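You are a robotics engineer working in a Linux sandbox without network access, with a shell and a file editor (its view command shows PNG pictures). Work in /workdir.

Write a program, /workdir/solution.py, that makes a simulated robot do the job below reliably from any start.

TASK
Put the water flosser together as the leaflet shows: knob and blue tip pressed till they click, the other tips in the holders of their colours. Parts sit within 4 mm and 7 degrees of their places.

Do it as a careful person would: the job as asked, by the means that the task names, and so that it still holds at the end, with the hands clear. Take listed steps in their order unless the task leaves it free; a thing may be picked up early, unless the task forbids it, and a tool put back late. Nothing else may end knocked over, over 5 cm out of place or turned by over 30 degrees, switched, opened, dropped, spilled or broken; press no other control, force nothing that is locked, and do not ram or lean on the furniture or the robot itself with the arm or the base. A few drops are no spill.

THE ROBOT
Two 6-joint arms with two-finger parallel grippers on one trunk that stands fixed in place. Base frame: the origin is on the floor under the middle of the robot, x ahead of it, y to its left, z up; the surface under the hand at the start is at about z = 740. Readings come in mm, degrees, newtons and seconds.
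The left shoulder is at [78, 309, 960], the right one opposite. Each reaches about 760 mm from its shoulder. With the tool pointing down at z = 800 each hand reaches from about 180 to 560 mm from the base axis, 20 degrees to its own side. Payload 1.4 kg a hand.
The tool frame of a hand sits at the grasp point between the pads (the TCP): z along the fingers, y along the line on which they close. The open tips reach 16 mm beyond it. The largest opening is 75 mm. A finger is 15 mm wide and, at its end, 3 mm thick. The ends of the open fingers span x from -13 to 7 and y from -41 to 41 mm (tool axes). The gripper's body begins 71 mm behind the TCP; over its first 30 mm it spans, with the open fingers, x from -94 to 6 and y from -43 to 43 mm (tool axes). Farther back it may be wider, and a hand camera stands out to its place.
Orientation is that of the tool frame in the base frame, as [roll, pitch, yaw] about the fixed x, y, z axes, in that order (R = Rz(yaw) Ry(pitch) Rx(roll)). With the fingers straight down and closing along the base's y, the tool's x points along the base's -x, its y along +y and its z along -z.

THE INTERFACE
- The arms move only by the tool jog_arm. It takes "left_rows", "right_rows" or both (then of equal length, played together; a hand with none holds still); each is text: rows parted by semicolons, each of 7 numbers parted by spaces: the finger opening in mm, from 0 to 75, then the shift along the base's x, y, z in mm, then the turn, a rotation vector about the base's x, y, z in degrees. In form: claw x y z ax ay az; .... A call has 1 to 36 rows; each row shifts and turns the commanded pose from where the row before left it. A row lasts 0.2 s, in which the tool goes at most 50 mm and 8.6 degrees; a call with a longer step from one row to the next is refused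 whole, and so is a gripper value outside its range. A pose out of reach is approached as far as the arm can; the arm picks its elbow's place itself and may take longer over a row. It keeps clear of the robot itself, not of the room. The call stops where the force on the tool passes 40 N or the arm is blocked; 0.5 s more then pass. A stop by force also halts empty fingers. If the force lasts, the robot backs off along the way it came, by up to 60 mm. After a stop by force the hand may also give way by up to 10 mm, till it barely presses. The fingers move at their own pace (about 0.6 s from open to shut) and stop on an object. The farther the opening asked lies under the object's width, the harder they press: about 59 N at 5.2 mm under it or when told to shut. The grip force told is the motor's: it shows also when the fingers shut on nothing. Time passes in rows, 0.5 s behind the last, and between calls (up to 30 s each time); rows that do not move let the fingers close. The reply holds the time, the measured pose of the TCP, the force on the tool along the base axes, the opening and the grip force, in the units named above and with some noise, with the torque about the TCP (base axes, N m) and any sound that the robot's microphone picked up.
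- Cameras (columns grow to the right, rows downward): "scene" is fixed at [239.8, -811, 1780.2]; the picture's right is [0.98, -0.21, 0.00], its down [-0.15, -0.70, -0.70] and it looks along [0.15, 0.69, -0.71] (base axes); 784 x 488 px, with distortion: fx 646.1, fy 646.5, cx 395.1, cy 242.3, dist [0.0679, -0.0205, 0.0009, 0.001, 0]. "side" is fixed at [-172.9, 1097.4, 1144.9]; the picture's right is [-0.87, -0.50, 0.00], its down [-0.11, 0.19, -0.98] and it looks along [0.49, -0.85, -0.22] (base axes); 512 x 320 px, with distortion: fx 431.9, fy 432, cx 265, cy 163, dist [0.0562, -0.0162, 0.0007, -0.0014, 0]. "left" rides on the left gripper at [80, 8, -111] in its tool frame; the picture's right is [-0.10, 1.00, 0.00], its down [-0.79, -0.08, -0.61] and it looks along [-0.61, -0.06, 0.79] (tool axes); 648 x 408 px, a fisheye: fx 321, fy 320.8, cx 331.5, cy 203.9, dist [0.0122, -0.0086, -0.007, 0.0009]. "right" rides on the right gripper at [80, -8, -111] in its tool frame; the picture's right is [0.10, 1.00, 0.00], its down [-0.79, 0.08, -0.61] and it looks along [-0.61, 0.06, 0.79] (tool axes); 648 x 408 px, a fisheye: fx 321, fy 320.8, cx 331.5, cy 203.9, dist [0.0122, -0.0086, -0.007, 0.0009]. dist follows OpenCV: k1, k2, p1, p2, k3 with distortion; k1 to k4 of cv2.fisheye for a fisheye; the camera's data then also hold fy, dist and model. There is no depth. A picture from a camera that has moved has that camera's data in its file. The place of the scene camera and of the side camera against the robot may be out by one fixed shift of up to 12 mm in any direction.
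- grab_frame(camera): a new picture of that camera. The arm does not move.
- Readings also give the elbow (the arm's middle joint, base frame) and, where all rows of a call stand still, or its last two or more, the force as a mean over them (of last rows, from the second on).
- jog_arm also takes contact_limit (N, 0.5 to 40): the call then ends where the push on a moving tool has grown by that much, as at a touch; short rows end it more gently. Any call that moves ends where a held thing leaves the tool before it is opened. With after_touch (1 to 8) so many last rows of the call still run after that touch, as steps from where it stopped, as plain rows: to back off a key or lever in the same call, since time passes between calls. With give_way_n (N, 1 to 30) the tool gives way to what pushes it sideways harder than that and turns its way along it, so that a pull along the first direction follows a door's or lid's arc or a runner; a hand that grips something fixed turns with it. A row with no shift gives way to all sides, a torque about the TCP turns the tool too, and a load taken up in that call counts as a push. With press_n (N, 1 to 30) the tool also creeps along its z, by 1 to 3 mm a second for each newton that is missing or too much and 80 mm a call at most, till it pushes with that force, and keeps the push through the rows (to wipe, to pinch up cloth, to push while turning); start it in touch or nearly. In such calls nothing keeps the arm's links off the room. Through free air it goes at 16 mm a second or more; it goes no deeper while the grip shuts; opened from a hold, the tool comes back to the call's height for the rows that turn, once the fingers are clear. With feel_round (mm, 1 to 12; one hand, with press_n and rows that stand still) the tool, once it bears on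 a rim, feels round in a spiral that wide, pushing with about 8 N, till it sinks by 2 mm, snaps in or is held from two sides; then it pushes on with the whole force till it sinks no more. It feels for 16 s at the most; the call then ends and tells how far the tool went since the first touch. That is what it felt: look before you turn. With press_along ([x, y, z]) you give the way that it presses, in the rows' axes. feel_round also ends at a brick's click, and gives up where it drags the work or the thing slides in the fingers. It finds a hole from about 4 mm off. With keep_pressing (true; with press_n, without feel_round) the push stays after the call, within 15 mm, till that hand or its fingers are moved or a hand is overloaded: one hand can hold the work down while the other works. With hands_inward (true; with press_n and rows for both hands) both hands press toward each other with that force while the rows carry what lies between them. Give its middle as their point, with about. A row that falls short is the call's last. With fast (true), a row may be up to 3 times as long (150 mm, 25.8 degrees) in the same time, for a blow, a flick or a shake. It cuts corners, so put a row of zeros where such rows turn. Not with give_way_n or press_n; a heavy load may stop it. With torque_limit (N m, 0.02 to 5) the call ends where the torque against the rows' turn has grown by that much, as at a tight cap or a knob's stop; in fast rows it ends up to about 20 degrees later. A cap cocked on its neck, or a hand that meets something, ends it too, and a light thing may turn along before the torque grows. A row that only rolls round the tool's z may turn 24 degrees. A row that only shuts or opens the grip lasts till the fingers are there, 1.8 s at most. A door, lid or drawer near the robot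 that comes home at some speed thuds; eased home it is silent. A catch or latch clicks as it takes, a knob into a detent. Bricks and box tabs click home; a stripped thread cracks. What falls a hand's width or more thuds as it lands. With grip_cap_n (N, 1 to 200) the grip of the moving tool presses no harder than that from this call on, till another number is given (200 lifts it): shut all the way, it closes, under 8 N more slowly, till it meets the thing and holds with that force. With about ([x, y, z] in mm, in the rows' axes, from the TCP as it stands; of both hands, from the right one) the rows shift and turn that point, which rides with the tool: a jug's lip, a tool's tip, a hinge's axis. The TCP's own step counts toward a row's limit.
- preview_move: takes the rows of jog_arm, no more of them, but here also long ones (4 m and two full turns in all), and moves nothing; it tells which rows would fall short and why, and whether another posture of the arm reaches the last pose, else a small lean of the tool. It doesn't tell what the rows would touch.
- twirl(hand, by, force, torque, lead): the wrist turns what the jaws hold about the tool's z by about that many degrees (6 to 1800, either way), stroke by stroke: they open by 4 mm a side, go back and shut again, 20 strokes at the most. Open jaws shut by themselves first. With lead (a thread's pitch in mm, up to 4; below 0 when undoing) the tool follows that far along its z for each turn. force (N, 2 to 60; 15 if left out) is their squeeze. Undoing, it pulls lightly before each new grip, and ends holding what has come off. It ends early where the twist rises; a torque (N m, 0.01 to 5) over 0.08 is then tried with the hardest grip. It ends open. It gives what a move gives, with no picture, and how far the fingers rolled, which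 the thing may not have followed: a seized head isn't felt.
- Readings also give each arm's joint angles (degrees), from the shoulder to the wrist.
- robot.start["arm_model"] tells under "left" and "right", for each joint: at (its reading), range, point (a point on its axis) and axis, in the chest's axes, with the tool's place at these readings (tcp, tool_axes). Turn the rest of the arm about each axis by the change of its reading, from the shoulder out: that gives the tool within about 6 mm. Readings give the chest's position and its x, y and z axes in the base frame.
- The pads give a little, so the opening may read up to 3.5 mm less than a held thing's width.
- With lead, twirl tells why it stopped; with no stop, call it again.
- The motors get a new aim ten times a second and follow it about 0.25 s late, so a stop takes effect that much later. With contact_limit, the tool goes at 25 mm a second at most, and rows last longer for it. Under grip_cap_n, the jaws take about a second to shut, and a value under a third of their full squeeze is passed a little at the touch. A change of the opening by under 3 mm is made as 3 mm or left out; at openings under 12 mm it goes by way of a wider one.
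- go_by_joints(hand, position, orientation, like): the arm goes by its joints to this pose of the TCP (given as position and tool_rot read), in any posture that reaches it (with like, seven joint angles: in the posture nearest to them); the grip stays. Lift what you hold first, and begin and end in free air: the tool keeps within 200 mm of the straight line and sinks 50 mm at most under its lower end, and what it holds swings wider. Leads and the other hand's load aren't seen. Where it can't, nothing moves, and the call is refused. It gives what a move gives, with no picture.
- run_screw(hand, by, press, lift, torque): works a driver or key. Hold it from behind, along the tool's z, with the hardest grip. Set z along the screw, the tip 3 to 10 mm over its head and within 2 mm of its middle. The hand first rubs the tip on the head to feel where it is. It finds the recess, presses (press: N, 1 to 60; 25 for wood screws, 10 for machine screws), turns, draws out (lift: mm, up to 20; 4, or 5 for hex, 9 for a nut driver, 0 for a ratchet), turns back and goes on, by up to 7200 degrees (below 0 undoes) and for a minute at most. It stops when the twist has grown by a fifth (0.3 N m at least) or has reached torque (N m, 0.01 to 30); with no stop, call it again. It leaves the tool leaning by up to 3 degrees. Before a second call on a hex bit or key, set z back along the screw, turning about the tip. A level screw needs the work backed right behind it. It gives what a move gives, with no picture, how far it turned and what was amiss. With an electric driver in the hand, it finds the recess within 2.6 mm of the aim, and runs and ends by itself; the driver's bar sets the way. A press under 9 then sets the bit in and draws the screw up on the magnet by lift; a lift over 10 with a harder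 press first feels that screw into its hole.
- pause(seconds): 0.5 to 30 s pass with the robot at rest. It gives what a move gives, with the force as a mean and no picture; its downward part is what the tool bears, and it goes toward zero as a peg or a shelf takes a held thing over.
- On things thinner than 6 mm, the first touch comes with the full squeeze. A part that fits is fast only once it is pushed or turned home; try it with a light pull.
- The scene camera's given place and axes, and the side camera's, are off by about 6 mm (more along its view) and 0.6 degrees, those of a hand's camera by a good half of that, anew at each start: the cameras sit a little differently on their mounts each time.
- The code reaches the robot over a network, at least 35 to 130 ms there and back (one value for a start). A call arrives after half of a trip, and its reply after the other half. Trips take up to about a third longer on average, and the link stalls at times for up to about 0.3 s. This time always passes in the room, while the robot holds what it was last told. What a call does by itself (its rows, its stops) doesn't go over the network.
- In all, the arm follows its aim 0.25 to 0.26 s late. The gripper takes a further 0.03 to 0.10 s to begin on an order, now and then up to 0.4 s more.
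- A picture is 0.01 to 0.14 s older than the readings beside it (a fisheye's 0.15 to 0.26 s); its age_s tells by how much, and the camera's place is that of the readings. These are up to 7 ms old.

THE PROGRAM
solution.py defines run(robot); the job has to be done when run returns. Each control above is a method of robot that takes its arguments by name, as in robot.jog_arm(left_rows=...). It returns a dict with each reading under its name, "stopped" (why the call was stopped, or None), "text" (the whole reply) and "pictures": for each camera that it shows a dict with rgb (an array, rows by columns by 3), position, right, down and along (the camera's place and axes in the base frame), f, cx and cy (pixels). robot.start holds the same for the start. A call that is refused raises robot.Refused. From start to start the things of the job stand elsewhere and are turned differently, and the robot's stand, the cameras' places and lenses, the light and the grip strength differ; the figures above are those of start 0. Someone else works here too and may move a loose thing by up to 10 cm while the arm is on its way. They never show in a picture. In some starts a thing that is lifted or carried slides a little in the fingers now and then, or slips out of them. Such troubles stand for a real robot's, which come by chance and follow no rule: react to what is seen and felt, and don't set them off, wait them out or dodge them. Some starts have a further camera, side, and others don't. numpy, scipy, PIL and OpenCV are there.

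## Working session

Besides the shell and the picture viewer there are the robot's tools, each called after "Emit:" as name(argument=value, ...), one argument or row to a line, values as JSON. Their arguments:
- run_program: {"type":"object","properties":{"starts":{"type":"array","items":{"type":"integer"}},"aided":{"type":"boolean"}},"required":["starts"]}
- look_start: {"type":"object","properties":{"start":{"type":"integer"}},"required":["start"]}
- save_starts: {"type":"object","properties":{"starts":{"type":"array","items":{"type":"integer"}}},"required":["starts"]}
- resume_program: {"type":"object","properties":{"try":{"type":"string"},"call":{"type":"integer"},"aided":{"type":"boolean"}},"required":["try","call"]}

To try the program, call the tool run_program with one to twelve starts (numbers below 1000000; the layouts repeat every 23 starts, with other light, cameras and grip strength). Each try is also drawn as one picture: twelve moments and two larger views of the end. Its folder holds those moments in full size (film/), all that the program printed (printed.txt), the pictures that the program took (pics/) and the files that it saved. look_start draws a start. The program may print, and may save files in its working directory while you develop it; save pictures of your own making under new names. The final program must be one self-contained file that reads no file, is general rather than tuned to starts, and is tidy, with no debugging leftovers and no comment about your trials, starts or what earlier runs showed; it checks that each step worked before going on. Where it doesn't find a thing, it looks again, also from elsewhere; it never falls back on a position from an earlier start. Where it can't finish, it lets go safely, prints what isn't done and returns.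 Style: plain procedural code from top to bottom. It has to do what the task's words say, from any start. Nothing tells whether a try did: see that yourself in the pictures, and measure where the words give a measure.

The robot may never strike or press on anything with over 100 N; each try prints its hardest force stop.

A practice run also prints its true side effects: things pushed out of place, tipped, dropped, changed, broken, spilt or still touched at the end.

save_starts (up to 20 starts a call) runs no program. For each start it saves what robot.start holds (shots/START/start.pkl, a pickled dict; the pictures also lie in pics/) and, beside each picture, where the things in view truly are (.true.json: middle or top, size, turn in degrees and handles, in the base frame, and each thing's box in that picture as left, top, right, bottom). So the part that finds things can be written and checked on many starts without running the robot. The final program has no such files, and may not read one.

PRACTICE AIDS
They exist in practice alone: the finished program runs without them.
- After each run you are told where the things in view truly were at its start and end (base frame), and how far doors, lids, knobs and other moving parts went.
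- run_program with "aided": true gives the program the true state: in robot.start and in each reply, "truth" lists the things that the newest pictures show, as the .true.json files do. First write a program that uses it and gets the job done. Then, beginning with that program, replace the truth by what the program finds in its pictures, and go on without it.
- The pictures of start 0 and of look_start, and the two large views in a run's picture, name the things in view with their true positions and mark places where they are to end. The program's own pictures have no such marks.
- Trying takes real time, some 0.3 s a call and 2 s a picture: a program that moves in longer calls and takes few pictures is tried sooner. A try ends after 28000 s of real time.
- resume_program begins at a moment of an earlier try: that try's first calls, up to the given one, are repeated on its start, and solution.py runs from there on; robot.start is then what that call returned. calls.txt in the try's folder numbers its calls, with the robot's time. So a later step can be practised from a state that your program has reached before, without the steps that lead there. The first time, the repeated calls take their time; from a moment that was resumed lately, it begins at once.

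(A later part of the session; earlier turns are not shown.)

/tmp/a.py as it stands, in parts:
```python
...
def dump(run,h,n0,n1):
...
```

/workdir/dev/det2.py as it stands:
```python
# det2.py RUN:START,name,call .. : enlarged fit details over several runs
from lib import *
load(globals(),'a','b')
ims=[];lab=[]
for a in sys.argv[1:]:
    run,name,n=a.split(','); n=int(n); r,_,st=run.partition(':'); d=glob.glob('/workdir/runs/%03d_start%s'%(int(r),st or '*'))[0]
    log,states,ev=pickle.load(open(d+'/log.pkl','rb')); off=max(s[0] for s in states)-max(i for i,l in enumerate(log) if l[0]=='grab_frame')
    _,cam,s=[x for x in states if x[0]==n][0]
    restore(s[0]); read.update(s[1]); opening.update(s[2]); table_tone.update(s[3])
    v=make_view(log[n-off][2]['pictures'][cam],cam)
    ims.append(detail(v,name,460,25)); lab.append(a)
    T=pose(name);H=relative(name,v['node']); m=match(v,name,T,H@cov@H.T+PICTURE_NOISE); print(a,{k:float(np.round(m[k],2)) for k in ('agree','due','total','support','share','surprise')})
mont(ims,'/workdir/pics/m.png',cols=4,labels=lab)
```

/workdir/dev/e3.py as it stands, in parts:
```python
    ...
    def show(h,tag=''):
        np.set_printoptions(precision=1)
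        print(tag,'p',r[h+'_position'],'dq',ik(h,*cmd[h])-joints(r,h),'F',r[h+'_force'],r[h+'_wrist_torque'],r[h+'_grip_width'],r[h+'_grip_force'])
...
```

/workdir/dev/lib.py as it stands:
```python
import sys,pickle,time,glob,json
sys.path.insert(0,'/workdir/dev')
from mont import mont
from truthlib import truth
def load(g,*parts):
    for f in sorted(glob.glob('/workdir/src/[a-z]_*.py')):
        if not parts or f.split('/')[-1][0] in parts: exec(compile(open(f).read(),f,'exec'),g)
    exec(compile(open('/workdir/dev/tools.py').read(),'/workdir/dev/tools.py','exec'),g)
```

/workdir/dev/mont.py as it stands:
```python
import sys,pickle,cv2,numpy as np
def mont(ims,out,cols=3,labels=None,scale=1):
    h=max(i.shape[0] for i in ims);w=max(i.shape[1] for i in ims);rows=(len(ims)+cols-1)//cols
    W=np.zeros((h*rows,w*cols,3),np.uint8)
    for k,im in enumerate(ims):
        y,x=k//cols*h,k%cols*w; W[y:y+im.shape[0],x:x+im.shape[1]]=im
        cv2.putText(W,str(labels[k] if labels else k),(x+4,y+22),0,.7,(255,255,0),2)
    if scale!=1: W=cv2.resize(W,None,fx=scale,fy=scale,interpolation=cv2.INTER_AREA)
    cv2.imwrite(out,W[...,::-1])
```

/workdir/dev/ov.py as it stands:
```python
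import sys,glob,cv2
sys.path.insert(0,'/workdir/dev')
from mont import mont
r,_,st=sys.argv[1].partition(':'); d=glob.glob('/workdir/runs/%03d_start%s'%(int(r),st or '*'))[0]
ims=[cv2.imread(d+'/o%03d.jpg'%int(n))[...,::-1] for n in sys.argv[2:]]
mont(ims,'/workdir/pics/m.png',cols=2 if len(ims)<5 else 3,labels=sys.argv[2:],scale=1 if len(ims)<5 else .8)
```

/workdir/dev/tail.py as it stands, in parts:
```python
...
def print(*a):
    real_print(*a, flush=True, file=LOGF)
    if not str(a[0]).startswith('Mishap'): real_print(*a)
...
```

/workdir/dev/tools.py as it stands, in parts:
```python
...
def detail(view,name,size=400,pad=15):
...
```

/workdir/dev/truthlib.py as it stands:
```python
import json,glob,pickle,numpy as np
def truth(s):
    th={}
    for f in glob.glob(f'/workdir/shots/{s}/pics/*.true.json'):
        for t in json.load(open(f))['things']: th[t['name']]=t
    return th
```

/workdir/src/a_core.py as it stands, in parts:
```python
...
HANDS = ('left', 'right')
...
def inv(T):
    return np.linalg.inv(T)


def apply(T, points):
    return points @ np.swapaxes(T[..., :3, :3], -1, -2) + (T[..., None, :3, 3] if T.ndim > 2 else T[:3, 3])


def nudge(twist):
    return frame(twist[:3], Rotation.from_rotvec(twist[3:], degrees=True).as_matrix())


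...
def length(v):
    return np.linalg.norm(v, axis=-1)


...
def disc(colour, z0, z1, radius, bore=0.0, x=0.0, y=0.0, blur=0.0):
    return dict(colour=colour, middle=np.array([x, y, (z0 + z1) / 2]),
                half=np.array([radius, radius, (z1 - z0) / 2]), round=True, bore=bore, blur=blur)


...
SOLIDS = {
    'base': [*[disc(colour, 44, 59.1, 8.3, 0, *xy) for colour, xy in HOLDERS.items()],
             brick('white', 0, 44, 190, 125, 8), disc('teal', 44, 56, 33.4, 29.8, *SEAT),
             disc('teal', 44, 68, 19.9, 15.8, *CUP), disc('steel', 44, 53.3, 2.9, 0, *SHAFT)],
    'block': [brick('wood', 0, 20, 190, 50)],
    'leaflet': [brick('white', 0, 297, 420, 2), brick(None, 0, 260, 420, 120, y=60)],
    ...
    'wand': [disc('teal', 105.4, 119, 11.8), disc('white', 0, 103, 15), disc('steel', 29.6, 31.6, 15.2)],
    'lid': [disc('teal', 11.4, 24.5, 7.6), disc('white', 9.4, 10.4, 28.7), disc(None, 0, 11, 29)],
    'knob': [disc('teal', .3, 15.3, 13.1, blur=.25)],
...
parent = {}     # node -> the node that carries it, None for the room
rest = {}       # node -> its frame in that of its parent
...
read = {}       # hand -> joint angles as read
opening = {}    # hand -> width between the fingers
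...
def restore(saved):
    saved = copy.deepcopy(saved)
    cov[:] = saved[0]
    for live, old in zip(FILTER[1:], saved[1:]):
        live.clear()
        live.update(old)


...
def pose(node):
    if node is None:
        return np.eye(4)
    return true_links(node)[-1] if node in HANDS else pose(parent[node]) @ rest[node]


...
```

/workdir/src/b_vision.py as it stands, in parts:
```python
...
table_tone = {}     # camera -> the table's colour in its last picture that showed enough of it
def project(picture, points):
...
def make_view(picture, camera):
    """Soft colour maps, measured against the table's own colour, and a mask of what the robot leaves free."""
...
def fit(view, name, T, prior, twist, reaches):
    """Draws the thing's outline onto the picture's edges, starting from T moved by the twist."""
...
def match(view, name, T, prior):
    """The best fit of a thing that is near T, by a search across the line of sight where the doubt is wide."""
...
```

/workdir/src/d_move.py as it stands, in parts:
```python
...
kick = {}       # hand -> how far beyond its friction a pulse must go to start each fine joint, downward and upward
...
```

View /workdir/pics/m.png

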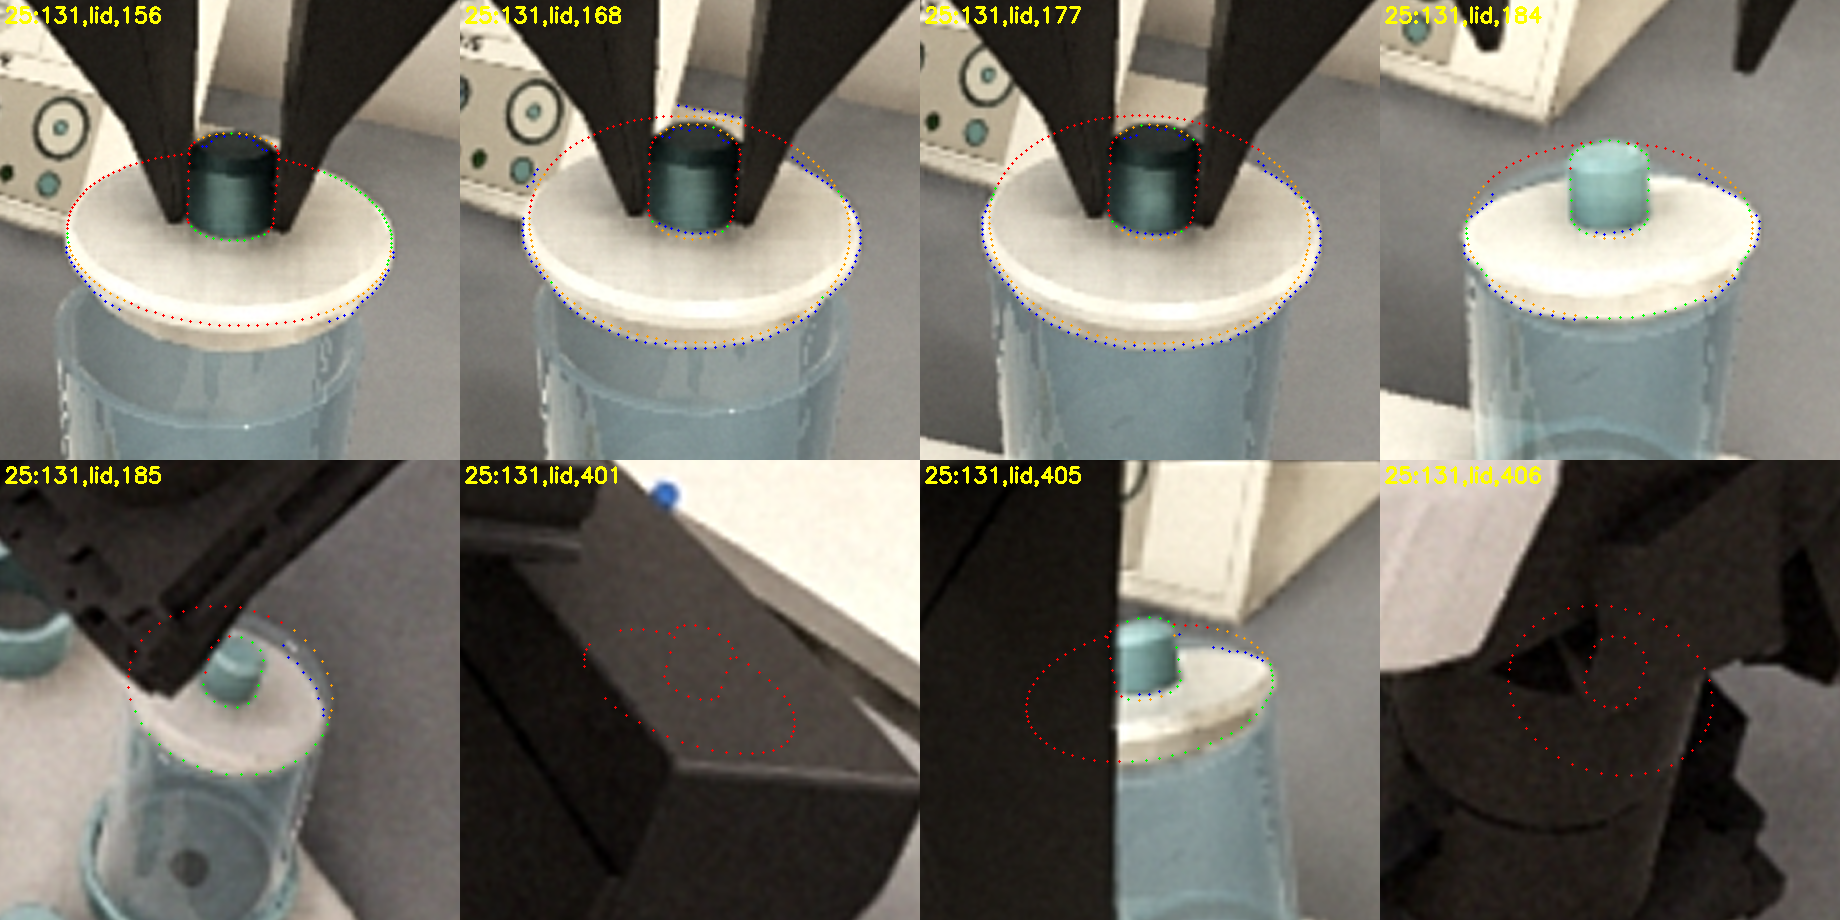

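```bash
cd /workdir/dev; cat > mk_views.py <<'E'
# mk_views.py name RUN.. : caches looks at a part that is near a hand's camera -> /tmp/views_name.pkl
from lib import *
load(globals(),'a','b')
name=sys.argv[1]; out=[]
for d in sorted(sum([glob.glob('/workdir/runs/%03d_start*'%int(r)) for r in sys.argv[2:]],[])):
    log,states,ev=pickle.load(open(d+'/log.pkl','rb'))
    for n,cam,s in states:
        if cam=='scene' or name not in s[0][2]: continue
        restore(s[0]); read.update(s[1]); opening.update(s[2]); table_tone.update(s[3])
        p=apply(inv(pose(cam+' camera')),pose(name)[:3,3])
        if length(p)<260 and p[2]>.8*length(p):
            out.append((d[-3:],n,cam,s[:4],log[n][2]['pictures'][cam],parent[name]))
print(len(out)); pickle.dump(out,open('/tmp/views_%s.pkl'%name,'wb'))
E
python mk_views.py lid 25
cat > t_shape.py <<'E'
from lib import *
load(globals(),'a','b')
D=pickle.load(open('/tmp/views_lid.pkl','rb'))
V=[]
def setup(x):
    s=x[3]; restore(s[0]); read.update(s[1]); opening.update(s[2]); table_tone.update(s[3])
D=[x for x in D if x[0]!='131'][::3]
for x in D:
    setup(x); V.append(make_view(x[4],x[2]))
print(len(D),[x[5] for x in D])
def score(solids):
    SOLIDS['lid']=solids; A=[]
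    for x,v in zip(D,V):
        setup(x); T=pose('lid')
        m=fit(v,'lid',T,np.diag(np.square([1,1,1,2,2,.1])),np.zeros(6),(4,3,2,2))
        A.append((m['agree'],m['due'],m['support'],m['surprise']))
    return np.mean(A,0)
knob=disc('teal', 11.4, 24.5, 7.6)
print('old',score([knob, disc('white', 9.4, 10.4, 28.7)]))
for r in (24,25,25.6,26.2):
    for z0 in (0,1):
        print(r,z0,score([knob, disc('white', 9.4, 10.4, 28.7),disc('white',z0,9,r)]),score([knob, disc('white', 8.6, 10.6, 28.8),disc('white',z0,9,r)]))
E
python t_shape.py
```

```text
392
118 [None, None, None, 'left', 'left', 'left', 'tank', 'tank', 'tank', 'tank', 'tank', 'tank', 'tank', 'tank', None, 'right', 'right', 'tank', 'tank', 'tank', 'tank', 'tank', 'tank', None, 'left', 'left', 'left', 'tank', 'tank', 'tank', 'tank', 'tank', 'tank', None, None, None, 'right', 'right', 'right', 'tank', 'tank', 'tank', 'tank', 'tank', 'tank', 'tank', 'tank', 'tank', None, 'right', 'right', 'right', 'tank', 'tank', 'tank', 'tank', 'tank', 'tank', 'tank', None, None, None, 'left', 'left', 'left', 'tank', 'tank', 'tank', 'tank', 'tank', 'tank', 'tank', 'tank', 'tank', None, 'right', 'right', 'right', 'tank', 'tank', 'tank', 'tank', None, None, None, None, 'left', 'left', 'left', 'tank', 'tank', 'tank', 'tank', 'tank', 'tank', 'tank', None, 'right', 'right', 'right', 'tank', 'tank', 'tank', 'tank', 'tank', 'tank', None, None, 'right', 'right', 'tank', 'tank', 'tank', 'tank', 'tank', 'tank', 'tank', 'tank']
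old [68.22 92.9   0.9   1.32]
24 0 [ 72.31 106.39   0.89   1.26] [ 74.58 106.04   0.89   1.28]
24 1 [ 73.88 106.03   0.89   1.36] [ 75.69 105.97   0.9    1.36]
25 0 [ 72.57 107.14   0.89   1.31] [ 74.65 107.27   0.89   1.32]
25 1 [ 73.63 106.75   0.89   1.23] [ 75.75 106.72   0.89   1.26]
25.6 0 [ 72.1  107.71   0.88   1.37] [ 73.86 107.68   0.89   1.39]
25.6 1 [ 73.43 107.42   0.89   1.24] [ 75.74 107.3    0.89   1.29]
26.2 0 [ 71.48 109.31   0.87   1.5 ] [ 72.81 108.73   0.88   1.57]
26.2 1 [ 73.08 108.92   0.88   1.36] [ 75.13 108.39   0.89   1.37]
```

```bash
cd /workdir/dev; cat > t_shape.py <<'E'
from lib import *
load(globals(),'a','b')
D=pickle.load(open('/tmp/views_lid.pkl','rb'))
def setup(x):
    s=x[3]; restore(s[0]); read.update(s[1]); opening.update(s[2]); table_tone.update(s[3])
D=[x for x in D if x[5] in HANDS and x[0]!='131'][::7]+[x for x in D if x[5] is None][3::13]
SOLIDS['lid']=[disc('teal', 11.4, 24.5, 7.6),disc('white', 8.6, 10.6, 28.8),disc('white',1,9,25)]
ims=[]
for x in D[:12]:
    setup(x); v=make_view(x[4],x[2]); T=pose('lid')
    m=fit(v,'lid',T,np.diag(np.square([2,2,2,4,4,.1])),np.zeros(6),(4,3,2,2)); rest['lid']=rest['lid']@nudge(m['twist'])
    ims.append(detail(v,'lid',460,10)); print(x[:3],m['twist'],m['agree'],m['due'])
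mont(ims,'/workdir/pics/m.png',cols=4,labels=[x[0]+':%d'%x[1] for x in D[:12]])
E
python t_shape.py
```

```text
('132', 149, 'left') [ 2.61 -3.11 -0.86  0.98  0.83 -0.  ] 125 146
('132', 168, 'left') [-0.32  0.18  0.16  0.42  0.78 -0.  ] 120 144
('133', 148, 'right') [ 1.18  0.61 -1.03 -0.72  1.52  0.  ] 127 178
('134', 170, 'left') [ 0.78 -0.71 -1.32  0.54  2.52 -0.  ] 112 170
('135', 121, 'right') [ 0.28  0.15 -0.03 -0.39  0.88 -0.  ] 89 213
('136', 117, 'right') [-2.65 -4.27  0.97 -2.23  1.39 -0.  ] 68 211
('137', 291, 'left') [-0.08 -0.29 -0.42  1.09  1.5   0.  ] 105 175
('138', 119, 'right') [ 0.75  0.12 -0.45 -0.47  1.74  0.  ] 116 160
('138', 139, 'right') [-0.7  -0.02  0.55  0.82 -0.3  -0.  ] 108 127
('139', 206, 'left') [-0.71  0.3   0.4   0.72  1.32  0.  ] 135 173
('140', 151, 'right') [-0.31 -0.37  0.56 -0.51 -0.38 -0.  ] 102 166
('141', 152, 'right') [-0.25 -0.09 -0.08 -0.57  1.92 -0.  ] 122 177
```

View /workdir/pics/m.png

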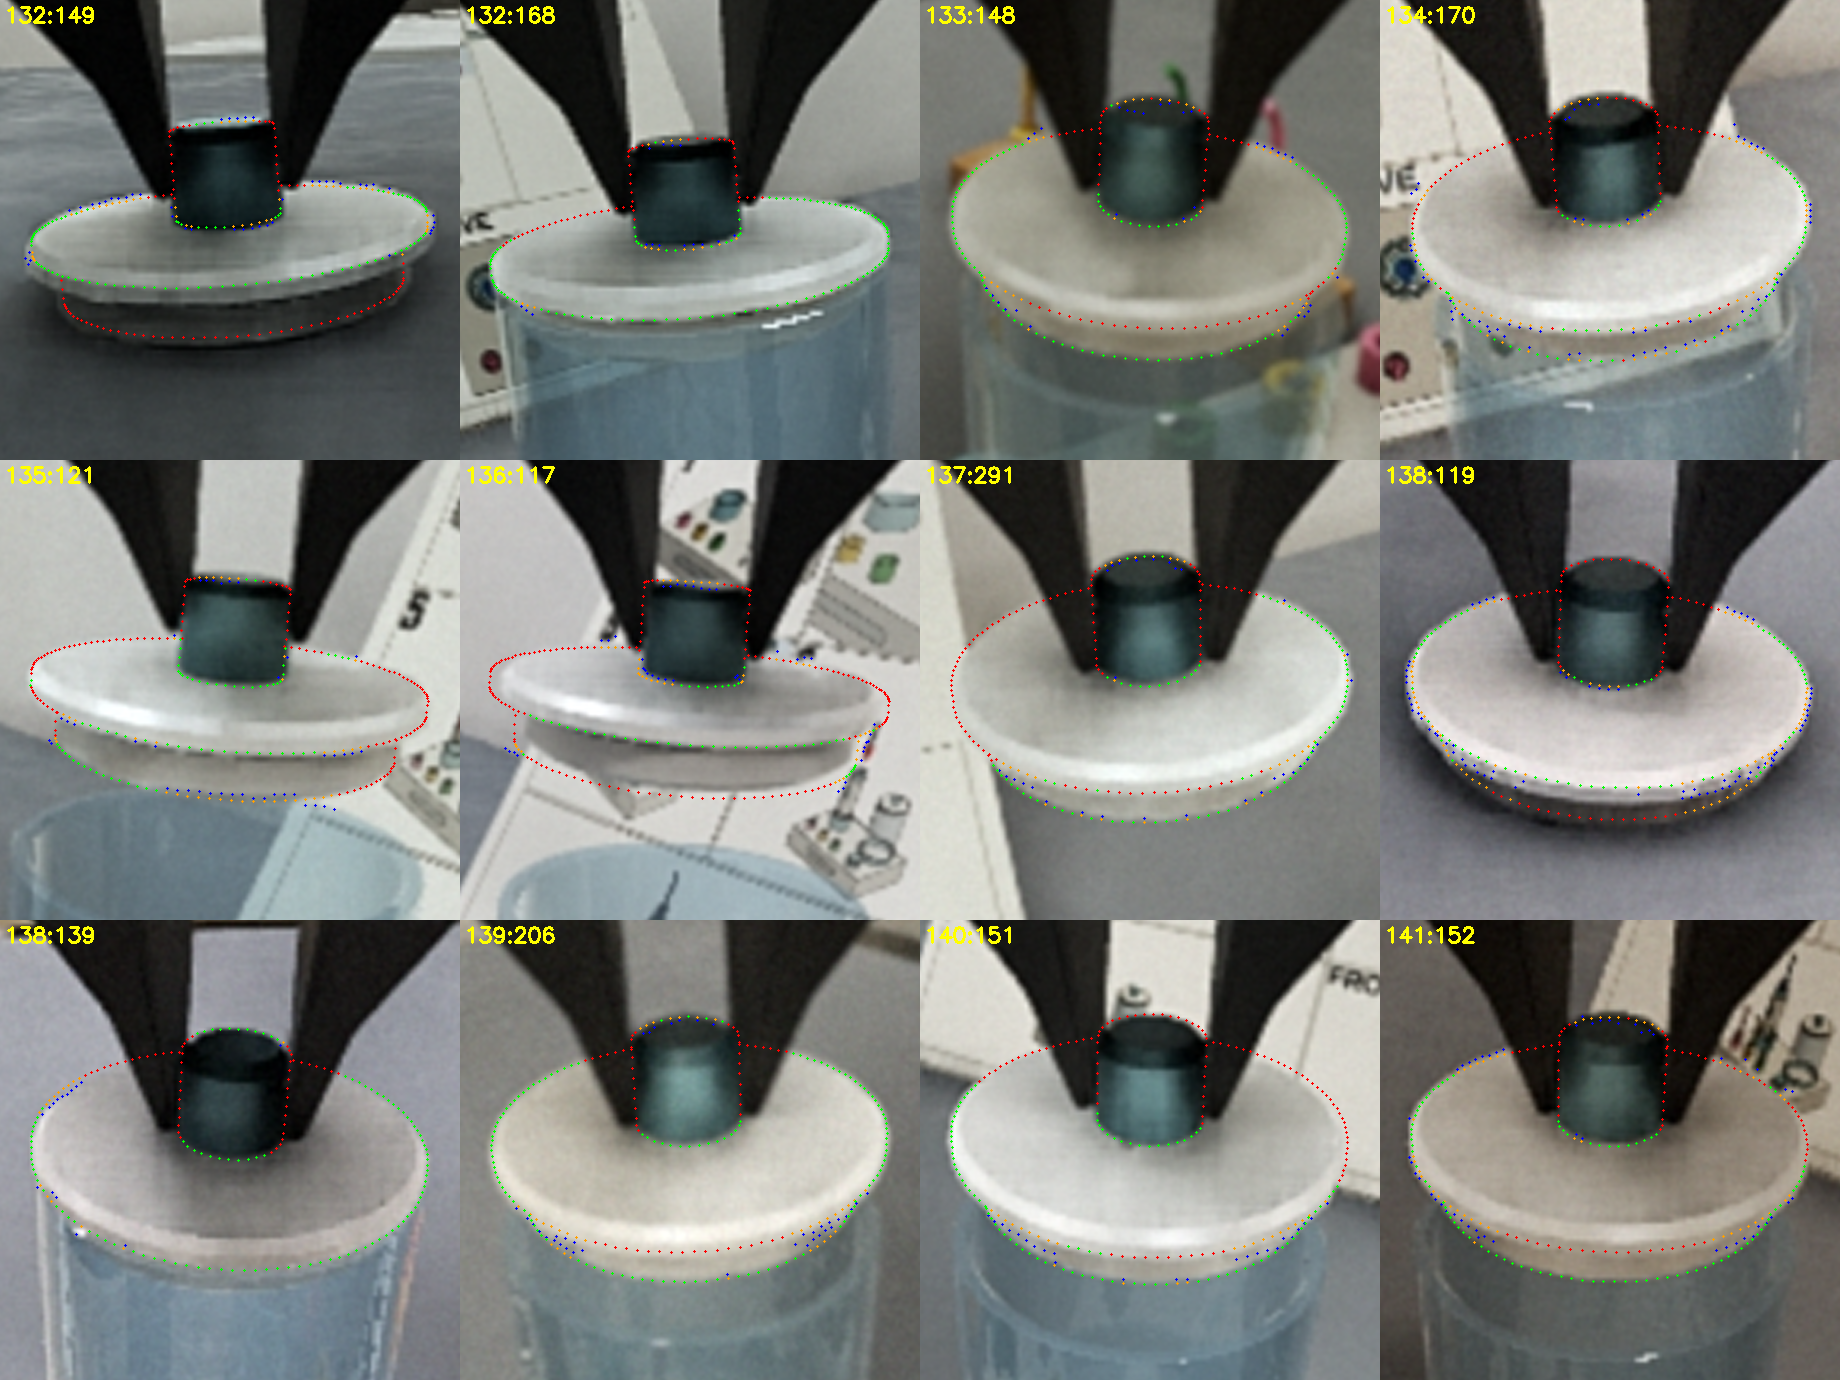

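```bash
cd /workdir; python - <<'E'
p='src/a_core.py'; s=open(p).read()
s=s.replace("""    'lid': [disc('teal', 11.4, 24.5, 7.6), disc('white', 9.4, 10.4, 28.7), disc(None, 0, 11, 29)],""","""    'lid': [disc('teal', 11.4, 24.5, 7.6), disc('white', 8.6, 10.6, 28.8), disc('white', .8, 9, 25.3)],""")
open(p,'w').write(s)
E
cat dev/show.sh; cat > dev/show.sh <<'E'
#!/bin/bash
# show.sh RUN:START from to : the log between two call numbers
r=${1%%:*}; d=$(ls -d /workdir/runs/$(printf %03d $r)_start$([[ $1 == *:* ]] && echo ${1##*:} || echo "*") | head -1)
awk -v a=$2 -v b=$3 '{ if (match($0,/^\[[0-9]+\]/)) n=substr($0,2,RLENGTH-2)+0; if (n>=a && n<=b) print }' $d/log.txt | grep -vE "${X:- drive }" | sed -E 's/ +/ /g; s/\[ /[/g; s/ \]/]/g; s/ kick.*//; s/ sd \[[^]]*\]//' | { [ -n "$SEEN" ] && cat || sed -E 's/ [a-z]{3}:-?[0-9.]+//g'; } | cut -c1-${W:-200}
E
SEEN=1 W=170 dev/show.sh 25:130 70 96; python dev/ov.py 25:130 74 76 81 82 85 86
```

```text
#!/bin/bash
# show.sh RUN [from-regex] [to-regex] : compact log
r=$1; f=$(ls -d /workdir/runs/$(printf %03d ${r%%:*})_start$([[ $r == *:* ]] && echo ${r##*:} || echo "*"))/log.txt
grep -v drive $f | sed -E 's/ kick \[.*//; s/(look [a-z]+) [^|]*\|/\1 |/; s/ sd \[[^]]*\]//; s/  +/ /g; s/\[ /[/g; s/ \]/]/g' | grep -v "look scene" | awk "/${2:-.}/,/${3:-XXXXXX}/" | cut -c1-${W:-200}
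[70] look right bas:0.2 blo:0.8 lea:0.4 tan:0.9 wan:0.5 blu:0.3 gre:0.9 pin:0.9 | in tool [25.4 0.7 97.2] axis [-28.3 -0.1 -49.8]
[72] look right bas:0.2 blo:0.6 lea:0.3 tan:0.9 wan:0.5 pin:0.7 | in tool [30.9 0.2 67.9] axis [-29. 0.1 -49.4]
[73] claw (0, 25) 56.6 21.5
[74] look right bas:0.2 blo:0.5 lea:0.3 tan:0.9 wan:0.7 pin:0.7 | at [7.3 226.8 -43.1] lean 0.5 | in tool [31.7 0.3 68.2] axis [-29. -0.4 -49.4]
[76] look right blo:0.8 lea:0.3 tan:0.8 wan:0.7 gre:0.6 pin:0.9 | at [9.1 228. -1.8] lean 0.5 | in tool [31.6 0.3 68.3] axis [-28.9 -0.5 -49.5]
[76] == PUT tank
[77] !! jog_arm stopped in row 8 (right hand): the held thing left the tool; the commanded pose is now the measured one []
Mishap: the tank slipped out of the right hand
[78] bearings [0. -0. 0. -0. -0. -0.1]
[81] fingers left [0.1 -0. 0.2 -0. -0. -0.]
[81] look left bas:0.6 blo:0.7 lea:0.3 wan:0.8 lid:1.0 kno:1.0 gre:0.8 pin:0.5 | in tool [-231.6 -164.7 224.] axis [1.1 -0.3 -57.3]
[82] look scene bas:0.1 blo:0.8 lea:0.9 wan:0.6 lid:0.4 blu:0.8 gre:0.9 yel:0.8 pin:0.9
[82] search tank True (array([490.5, 171.5, 740.]), 0) MOVED 192
[82] survey 
[82] == STEP tank False
[82] == TAKE tank R55/40: 1.5 
[85] look right blo:0.9 lea:0.4 tan:-0.1 wan:0.7 blu:0.8 gre:1.0 yel:-0.1 pin:0.9 | in tool [81.3 3.9 184.7] axis [-36.8 -0.2 -43.9]
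[86] look scene bas:0.2 blo:0.9 lea:0.9 tan:0.6 wan:0.6 lid:1.0 yel:0.8
[88] look right blo:0.9 lea:0.3 tan:-0.1 wan:0.4 blu:1.0 gre:0.9 yel:-0.1 pin:0.9 | in tool [29.5 3. 130.5] axis [-36. -0.3 -44.6]
[90] look right blo:0.9 lea:0.3 tan:-0.1 wan:0.4 blu:0.9 gre:0.9 yel:-0.1 pin:0.9 | in tool [43.1 2.7 92.9] axis [-37.3 -0.2 -43.5]
Mishap: the tank was not where it had been
[94] fingers left [-0. 0. 0. -0. 0. 0.]
[94] look left bas:0.6 blo:0.6 lea:0.3 tan:-0.1 wan:0.8 lid:1.0 kno:1.0 gre:0.8 pin:0.6 | in tool [-127.9 -3.4 227.5] axis [0.5 -0.4 -57.3]
[95] look scene bas:0.1 blo:0.8 lea:0.9 tan:0.7 wan:0.6 lid:0.4 blu:0.8 gre:0.9 yel:0.8 pin:0.9
[95] search tank False (array([490.3, 171.7, 740.]), 0) 
[95] survey 
[95] == STEP tank False
[95] == TAKE tank L55/40: 1.6 
```

View /workdir/pics/m.png

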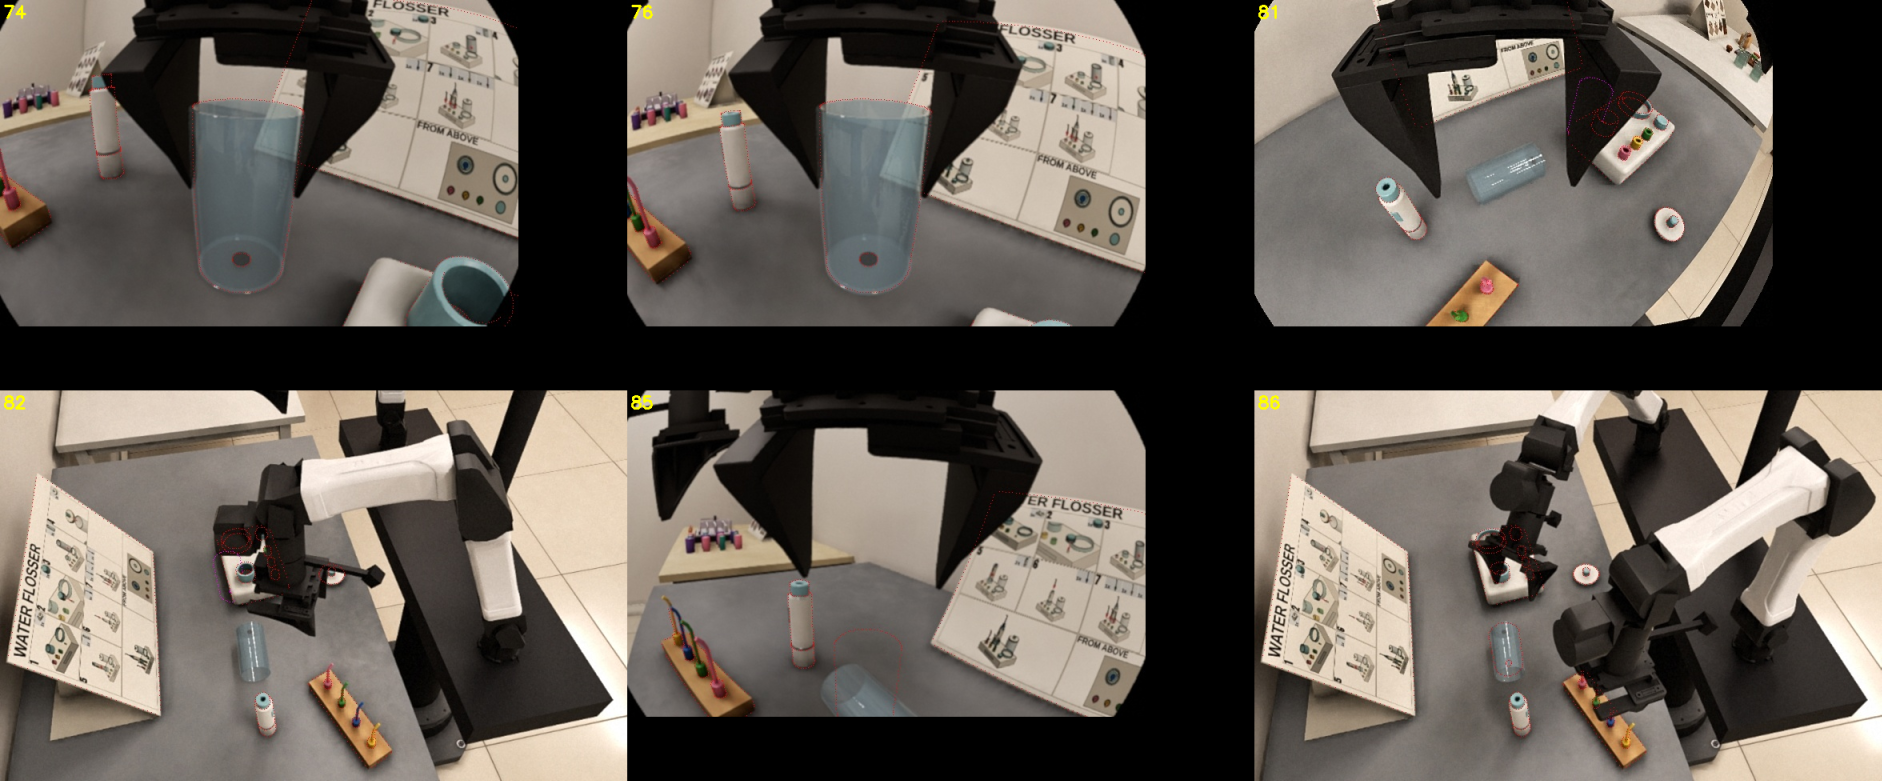

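```bash
cd /workdir/dev; cat > x5.py <<'E'
from lib import *
load(globals(),'a','b')
d='/workdir/runs/025_start130'; log,states,ev=pickle.load(open(d+'/log.pkl','rb'))
ims=[];lab=[]
for n,cam,s in states:
    if n<81 or n>200: continue
    restore(s[0]); read.update(s[1]); opening.update(s[2]); table_tone.update(s[3])
    pic=log[n][2]['pictures'][cam]; node=cam if cam=='scene' else cam+' camera'
    c=apply(inv(pose(node)),np.array([490,158,769.])); p=project(pic,c); r=pic['f']*75/length(c)
    if cam=='scene' and n>90 or not (60<p[0]<590 and 50<p[1]<360): continue
    sc=150/r; im=cv2.warpAffine(pic['rgb'],np.array([[sc,0,150-sc*p[0]],[0,sc,150-sc*p[1]]]),(300,300),flags=cv2.INTER_CUBIC)
    ims.append(im if cam=='scene' else np.ascontiguousarray(im[::-1,::-1])); lab.append('%d %s %.0f'%(n,cam[0],length(c)))
print(lab); k=max(1,len(ims)//12); mont(ims[::k][:12],'/workdir/pics/m.png',cols=6,labels=lab[::k][:12])
E
python x5.py
```

```text
['81 l 372', '82 s 1041', '86 s 1041', '88 r 215', '90 r 176', '94 l 373', '100 l 228', '102 l 188', '105 l 371', '111 l 243', '113 l 208', '116 l 373', '122 l 235', '124 l 198', '127 l 371', '134 r 223', '136 r 186', '140 l 372', '149 r 184', '153 l 373', '157 r 376', '160 r 333', '162 r 306', '164 r 287', '166 r 287', '171 r 306', '175 l 299', '178 l 241', '180 l 203', '182 l 177', '185 l 175', '193 l 224', '195 l 186', '198 l 372']
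```

View /workdir/pics/m.png

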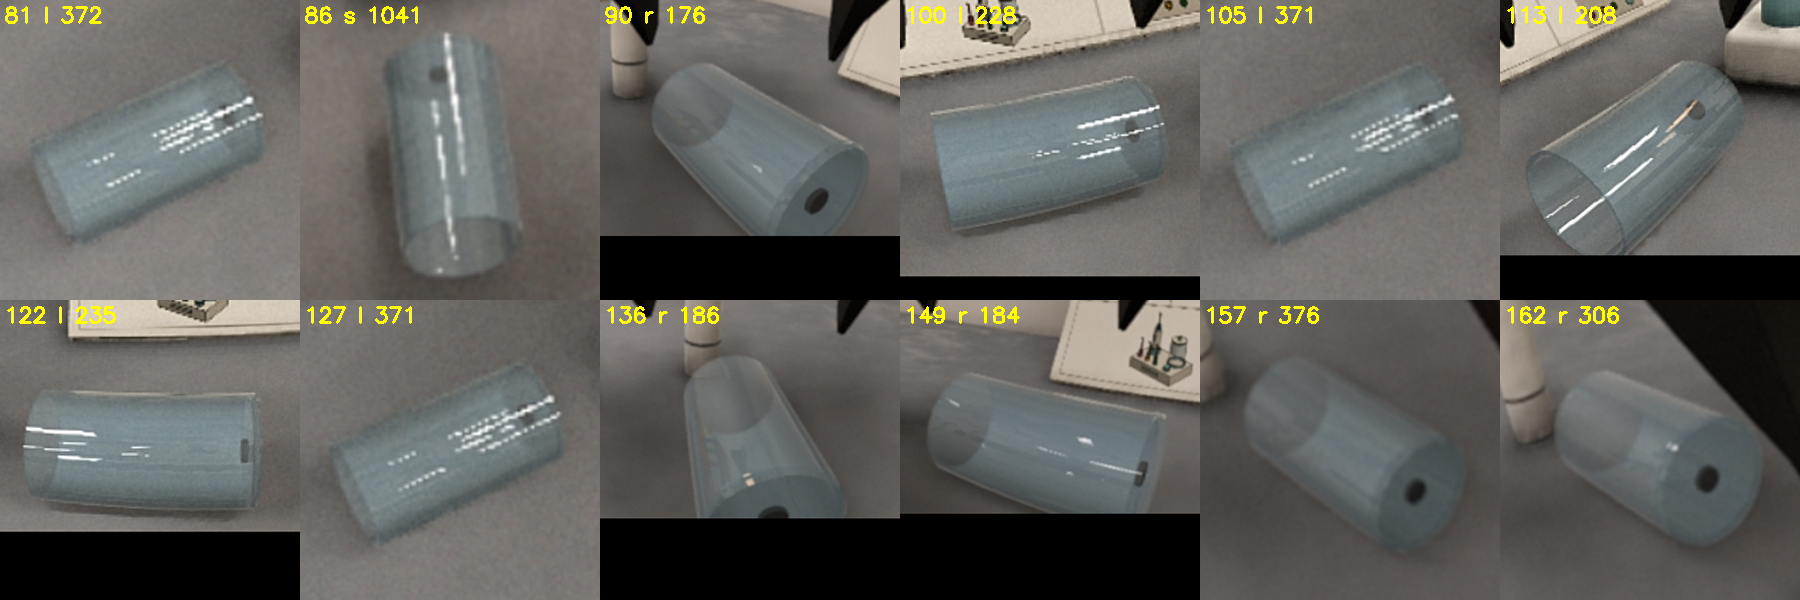

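```bash
cd /workdir; X='drive|scene' W=130 dev/show.sh 25:137 16 130; cd dev; python det2.py 25:137,knob,22 25:137,knob,24 25:137,knob,44 25:137,knob,47 25:137,knob,49 25:137,knob,70 25:137,knob,85 25:137,knob,114 2>&1 | tail -1
```

```text
[16] look left | in tool [3.4 -1.2 53.6] axis [-36.7 0.2 -44.]
[18] look left | in tool [4.7 0.5 22.1] axis [-36.7 0.1 -44.]
[19] claw (0, 200) 24.5 55.0
[20] look left | at [-23.4 -350.2 -43.5] lean 0.8 | in tool [5.6 -0.7 22.7] axis [-36.3 0.3 -44.3]
[22] look left | at [-24.3 -348.8 -7.6] lean 0.9 | in tool [5.5 -0.4 23.] axis [-36.3 1.4 -44.3]
[22] == PUT knob
[24] SLIP knob left [4.1 -1.3 -4.3] agree 18 32
[24] look left | at [-0.8 0.6 72.] lean 9.6 | in tool [9.1 0.2 22.6] axis [-43.3 1.6 -37.5]
[27] look left | at [5.7 -2.8 31.9] lean 2.3 | in tool [8.8 0.2 23.] axis [-43.5 2.1 -37.3]
[30] look left | at [3.9 -1.7 18.] lean 0.9 | in tool [9. 0.3 22.6] axis [-44. 1.5 -36.7]
[35] home [-1.6 0.9 -2.7] calls 5 res [1. -0.4 2.6]
[36] look left | at [4.3 -1. 17.3] lean 1.1 | in tool [8.6 0.2 23.2] axis [-44. 1.1 -36.7]
[38] home [-2. 0.2 -2.] calls 2 res [0.6 0. 0.7]
[39] look left | at [3.4 -1.6 15.7] lean 1.1 | in tool [8.1 0. 24.] axis [-43.9 0.8 -36.8]
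[44] home [-1.1 0.7 -0.4] calls 5 res [-0. -0.2 -0.4]
[45] look left | at [3.3 -1.3 14.6] lean 1.3 | in tool [7.6 -0.1 24.8] axis [-43.8 0.7 -36.9]
[45] insert, gap 5.3
[48] look left | at [4.5 -1.8 7.] lean 1.6 | in tool [7.2 -0.2 25.5] axis [-43.9 0.5 -36.8]
[49] press calls 1 at [4.1 -1.8 7.1] F [-2.3, 0.5, 6.0] [0.01, -0.02, 0.06]
[50] look left | at [-0.6 0.3 7.4] lean 1.7 | in tool [7. -0.3 25.8] axis [-44. 0.3 -36.7]
[55] look left | at [9.4 -2.4 14.3] lean 5.2 | in tool [5.1 -0.4 28.5] axis [-41.2 0. -39.8]
[60] home [-7.1 1.5 1.] calls 5 res [-1. 0.3 -1.7]
[61] look left | at [1.7 -1.8 12.7] lean 4.2 | in tool [4.5 -0.5 29.2] axis [-41.5 -0.2 -39.5]
[63] home [0.7 0.9 2.6] calls 2 res [0.1 0.3 0.7]
[64] look left | at [3.2 -1.4 15.9] lean 4.3 | in tool [4.2 -0.6 29.9] axis [-41.7 -0.2 -39.3]
[67] home [-0.8 0.5 -0.6] calls 3 res [-0.3 0.1 -0.2]
[68] look left | at [2.5 -1.6 14.9] lean 4.0 | in tool [3.8 -0.6 30.4] axis [-41.7 -0.3 -39.3]
[68] insert, gap 5.6
[71] look left | at [2.8 -1.8 5.4] lean 3.4 | in tool [3.7 -0.7 30.8] axis [-41.9 -0.4 -39.1]
[81] press calls 10 at [-0.3 -1. 1.6] F [-6.5, 1.2, 14.9] [-0.06, -0.21, 0.06]
[83] claw (40.5,) 40.6 0.1
[85] look left | at [-0.1 0.4 1.4] lean 4.9
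[86] == STEP knob False
[86] == TAKE base L50/20: 1.9 (array([532.3, 129.7, -166.2]), array([480., 80., -70.]))
[88] look left | in tool [65.9 -31. 157.6] axis [-18.9 -0.2 -54.1]
[91] look left | in tool [55.6 -33.3 116.2] axis [-18.9 -0.1 -54.1]
[93] look left | in tool [62.9 -41. 81.9] axis [-20.2 0.6 -53.6]
[95] look left | in tool [58. -34.4 48.7] axis [-19.6 -0. -53.9]
[96] claw (0, 200) 39.5 55.0
[97] look left | at [0. 0. 0.] lean 0.0 | in tool [58.9 -34.1 48.2] axis [-19.6 -0. -53.8]
[101] claw (55.2,) 54.9 0.1
[103] look left | in tool [63.2 -31.2 115.] axis [-21.4 0.2 -53.1]
[104] dragged [477.1 84.8 -74.2] 
[104] == STEP knob False
[104] == TAKE knob L 4/20: 3.5 
[106] look left | at [-1.9 -8.1 1.2] lean 3.2
[109] look left | at [-1.9 -8. 1.2] lean 3.4
[111] look left | at [-1.8 -8. 1.2] lean 3.4
[113] look left | at [-1.8 -8. 1.2] lean 3.4
[114] claw (0, 200) 28.3 55.1
[115] look left | at [-0.4 -7.8 1.8] lean 5.6 | in tool [-0.1 1.1 21.8] axis [-18.1 -1.8 -54.4]
[125] press calls 10 at [-2.5 -7.1 -3.6] F [-4.9, 2.8, 20.5] [0.07, -0.09, 0.03]
[127] claw (44.3,) 44.4 0.0
[129] look left | at [0. 0. 0.] lean 0.0
[130] == STEP knob False
[130] == TAKE knob R 4/20: 2.5 
IndexError: list index out of range
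```

```bash
cd /workdir/dev; python det2.py 25:137,knob,22 25:137,knob,24 25:137,knob,45 25:137,knob,50 25:137,knob,68 25:137,knob,85 25:137,knob,113 25:137,knob,129 2>&1 | tail -8
```

```text
25:137,knob,22 {'agree': 43.0, 'due': 56.0, 'total': 85.0, 'support': 0.77, 'share': 0.72, 'surprise': 0.34}
25:137,knob,24 {'agree': 31.0, 'due': 60.0, 'total': 85.0, 'support': 0.82, 'share': 0.52, 'surprise': 1.86}
25:137,knob,45 {'agree': 29.0, 'due': 56.0, 'total': 84.0, 'support': 0.74, 'share': 0.49, 'surprise': 1.99}
25:137,knob,50 {'agree': 36.0, 'due': 55.0, 'total': 84.0, 'support': 0.77, 'share': 0.61, 'surprise': 1.44}
25:137,knob,68 {'agree': 40.0, 'due': 59.0, 'total': 81.0, 'support': 0.98, 'share': 0.68, 'surprise': 1.37}
25:137,knob,85 {'agree': 26.0, 'due': 58.0, 'total': 58.0, 'support': 0.84, 'share': 0.45, 'surprise': 2.61}
25:137,knob,113 {'agree': 29.0, 'due': 80.0, 'total': 80.0, 'support': 0.45, 'share': 0.36, 'surprise': 3.17}
25:137,knob,129 {'agree': 13.0, 'due': 57.0, 'total': 57.0, 'support': 0.33, 'share': 0.23, 'surprise': 6.88}
```

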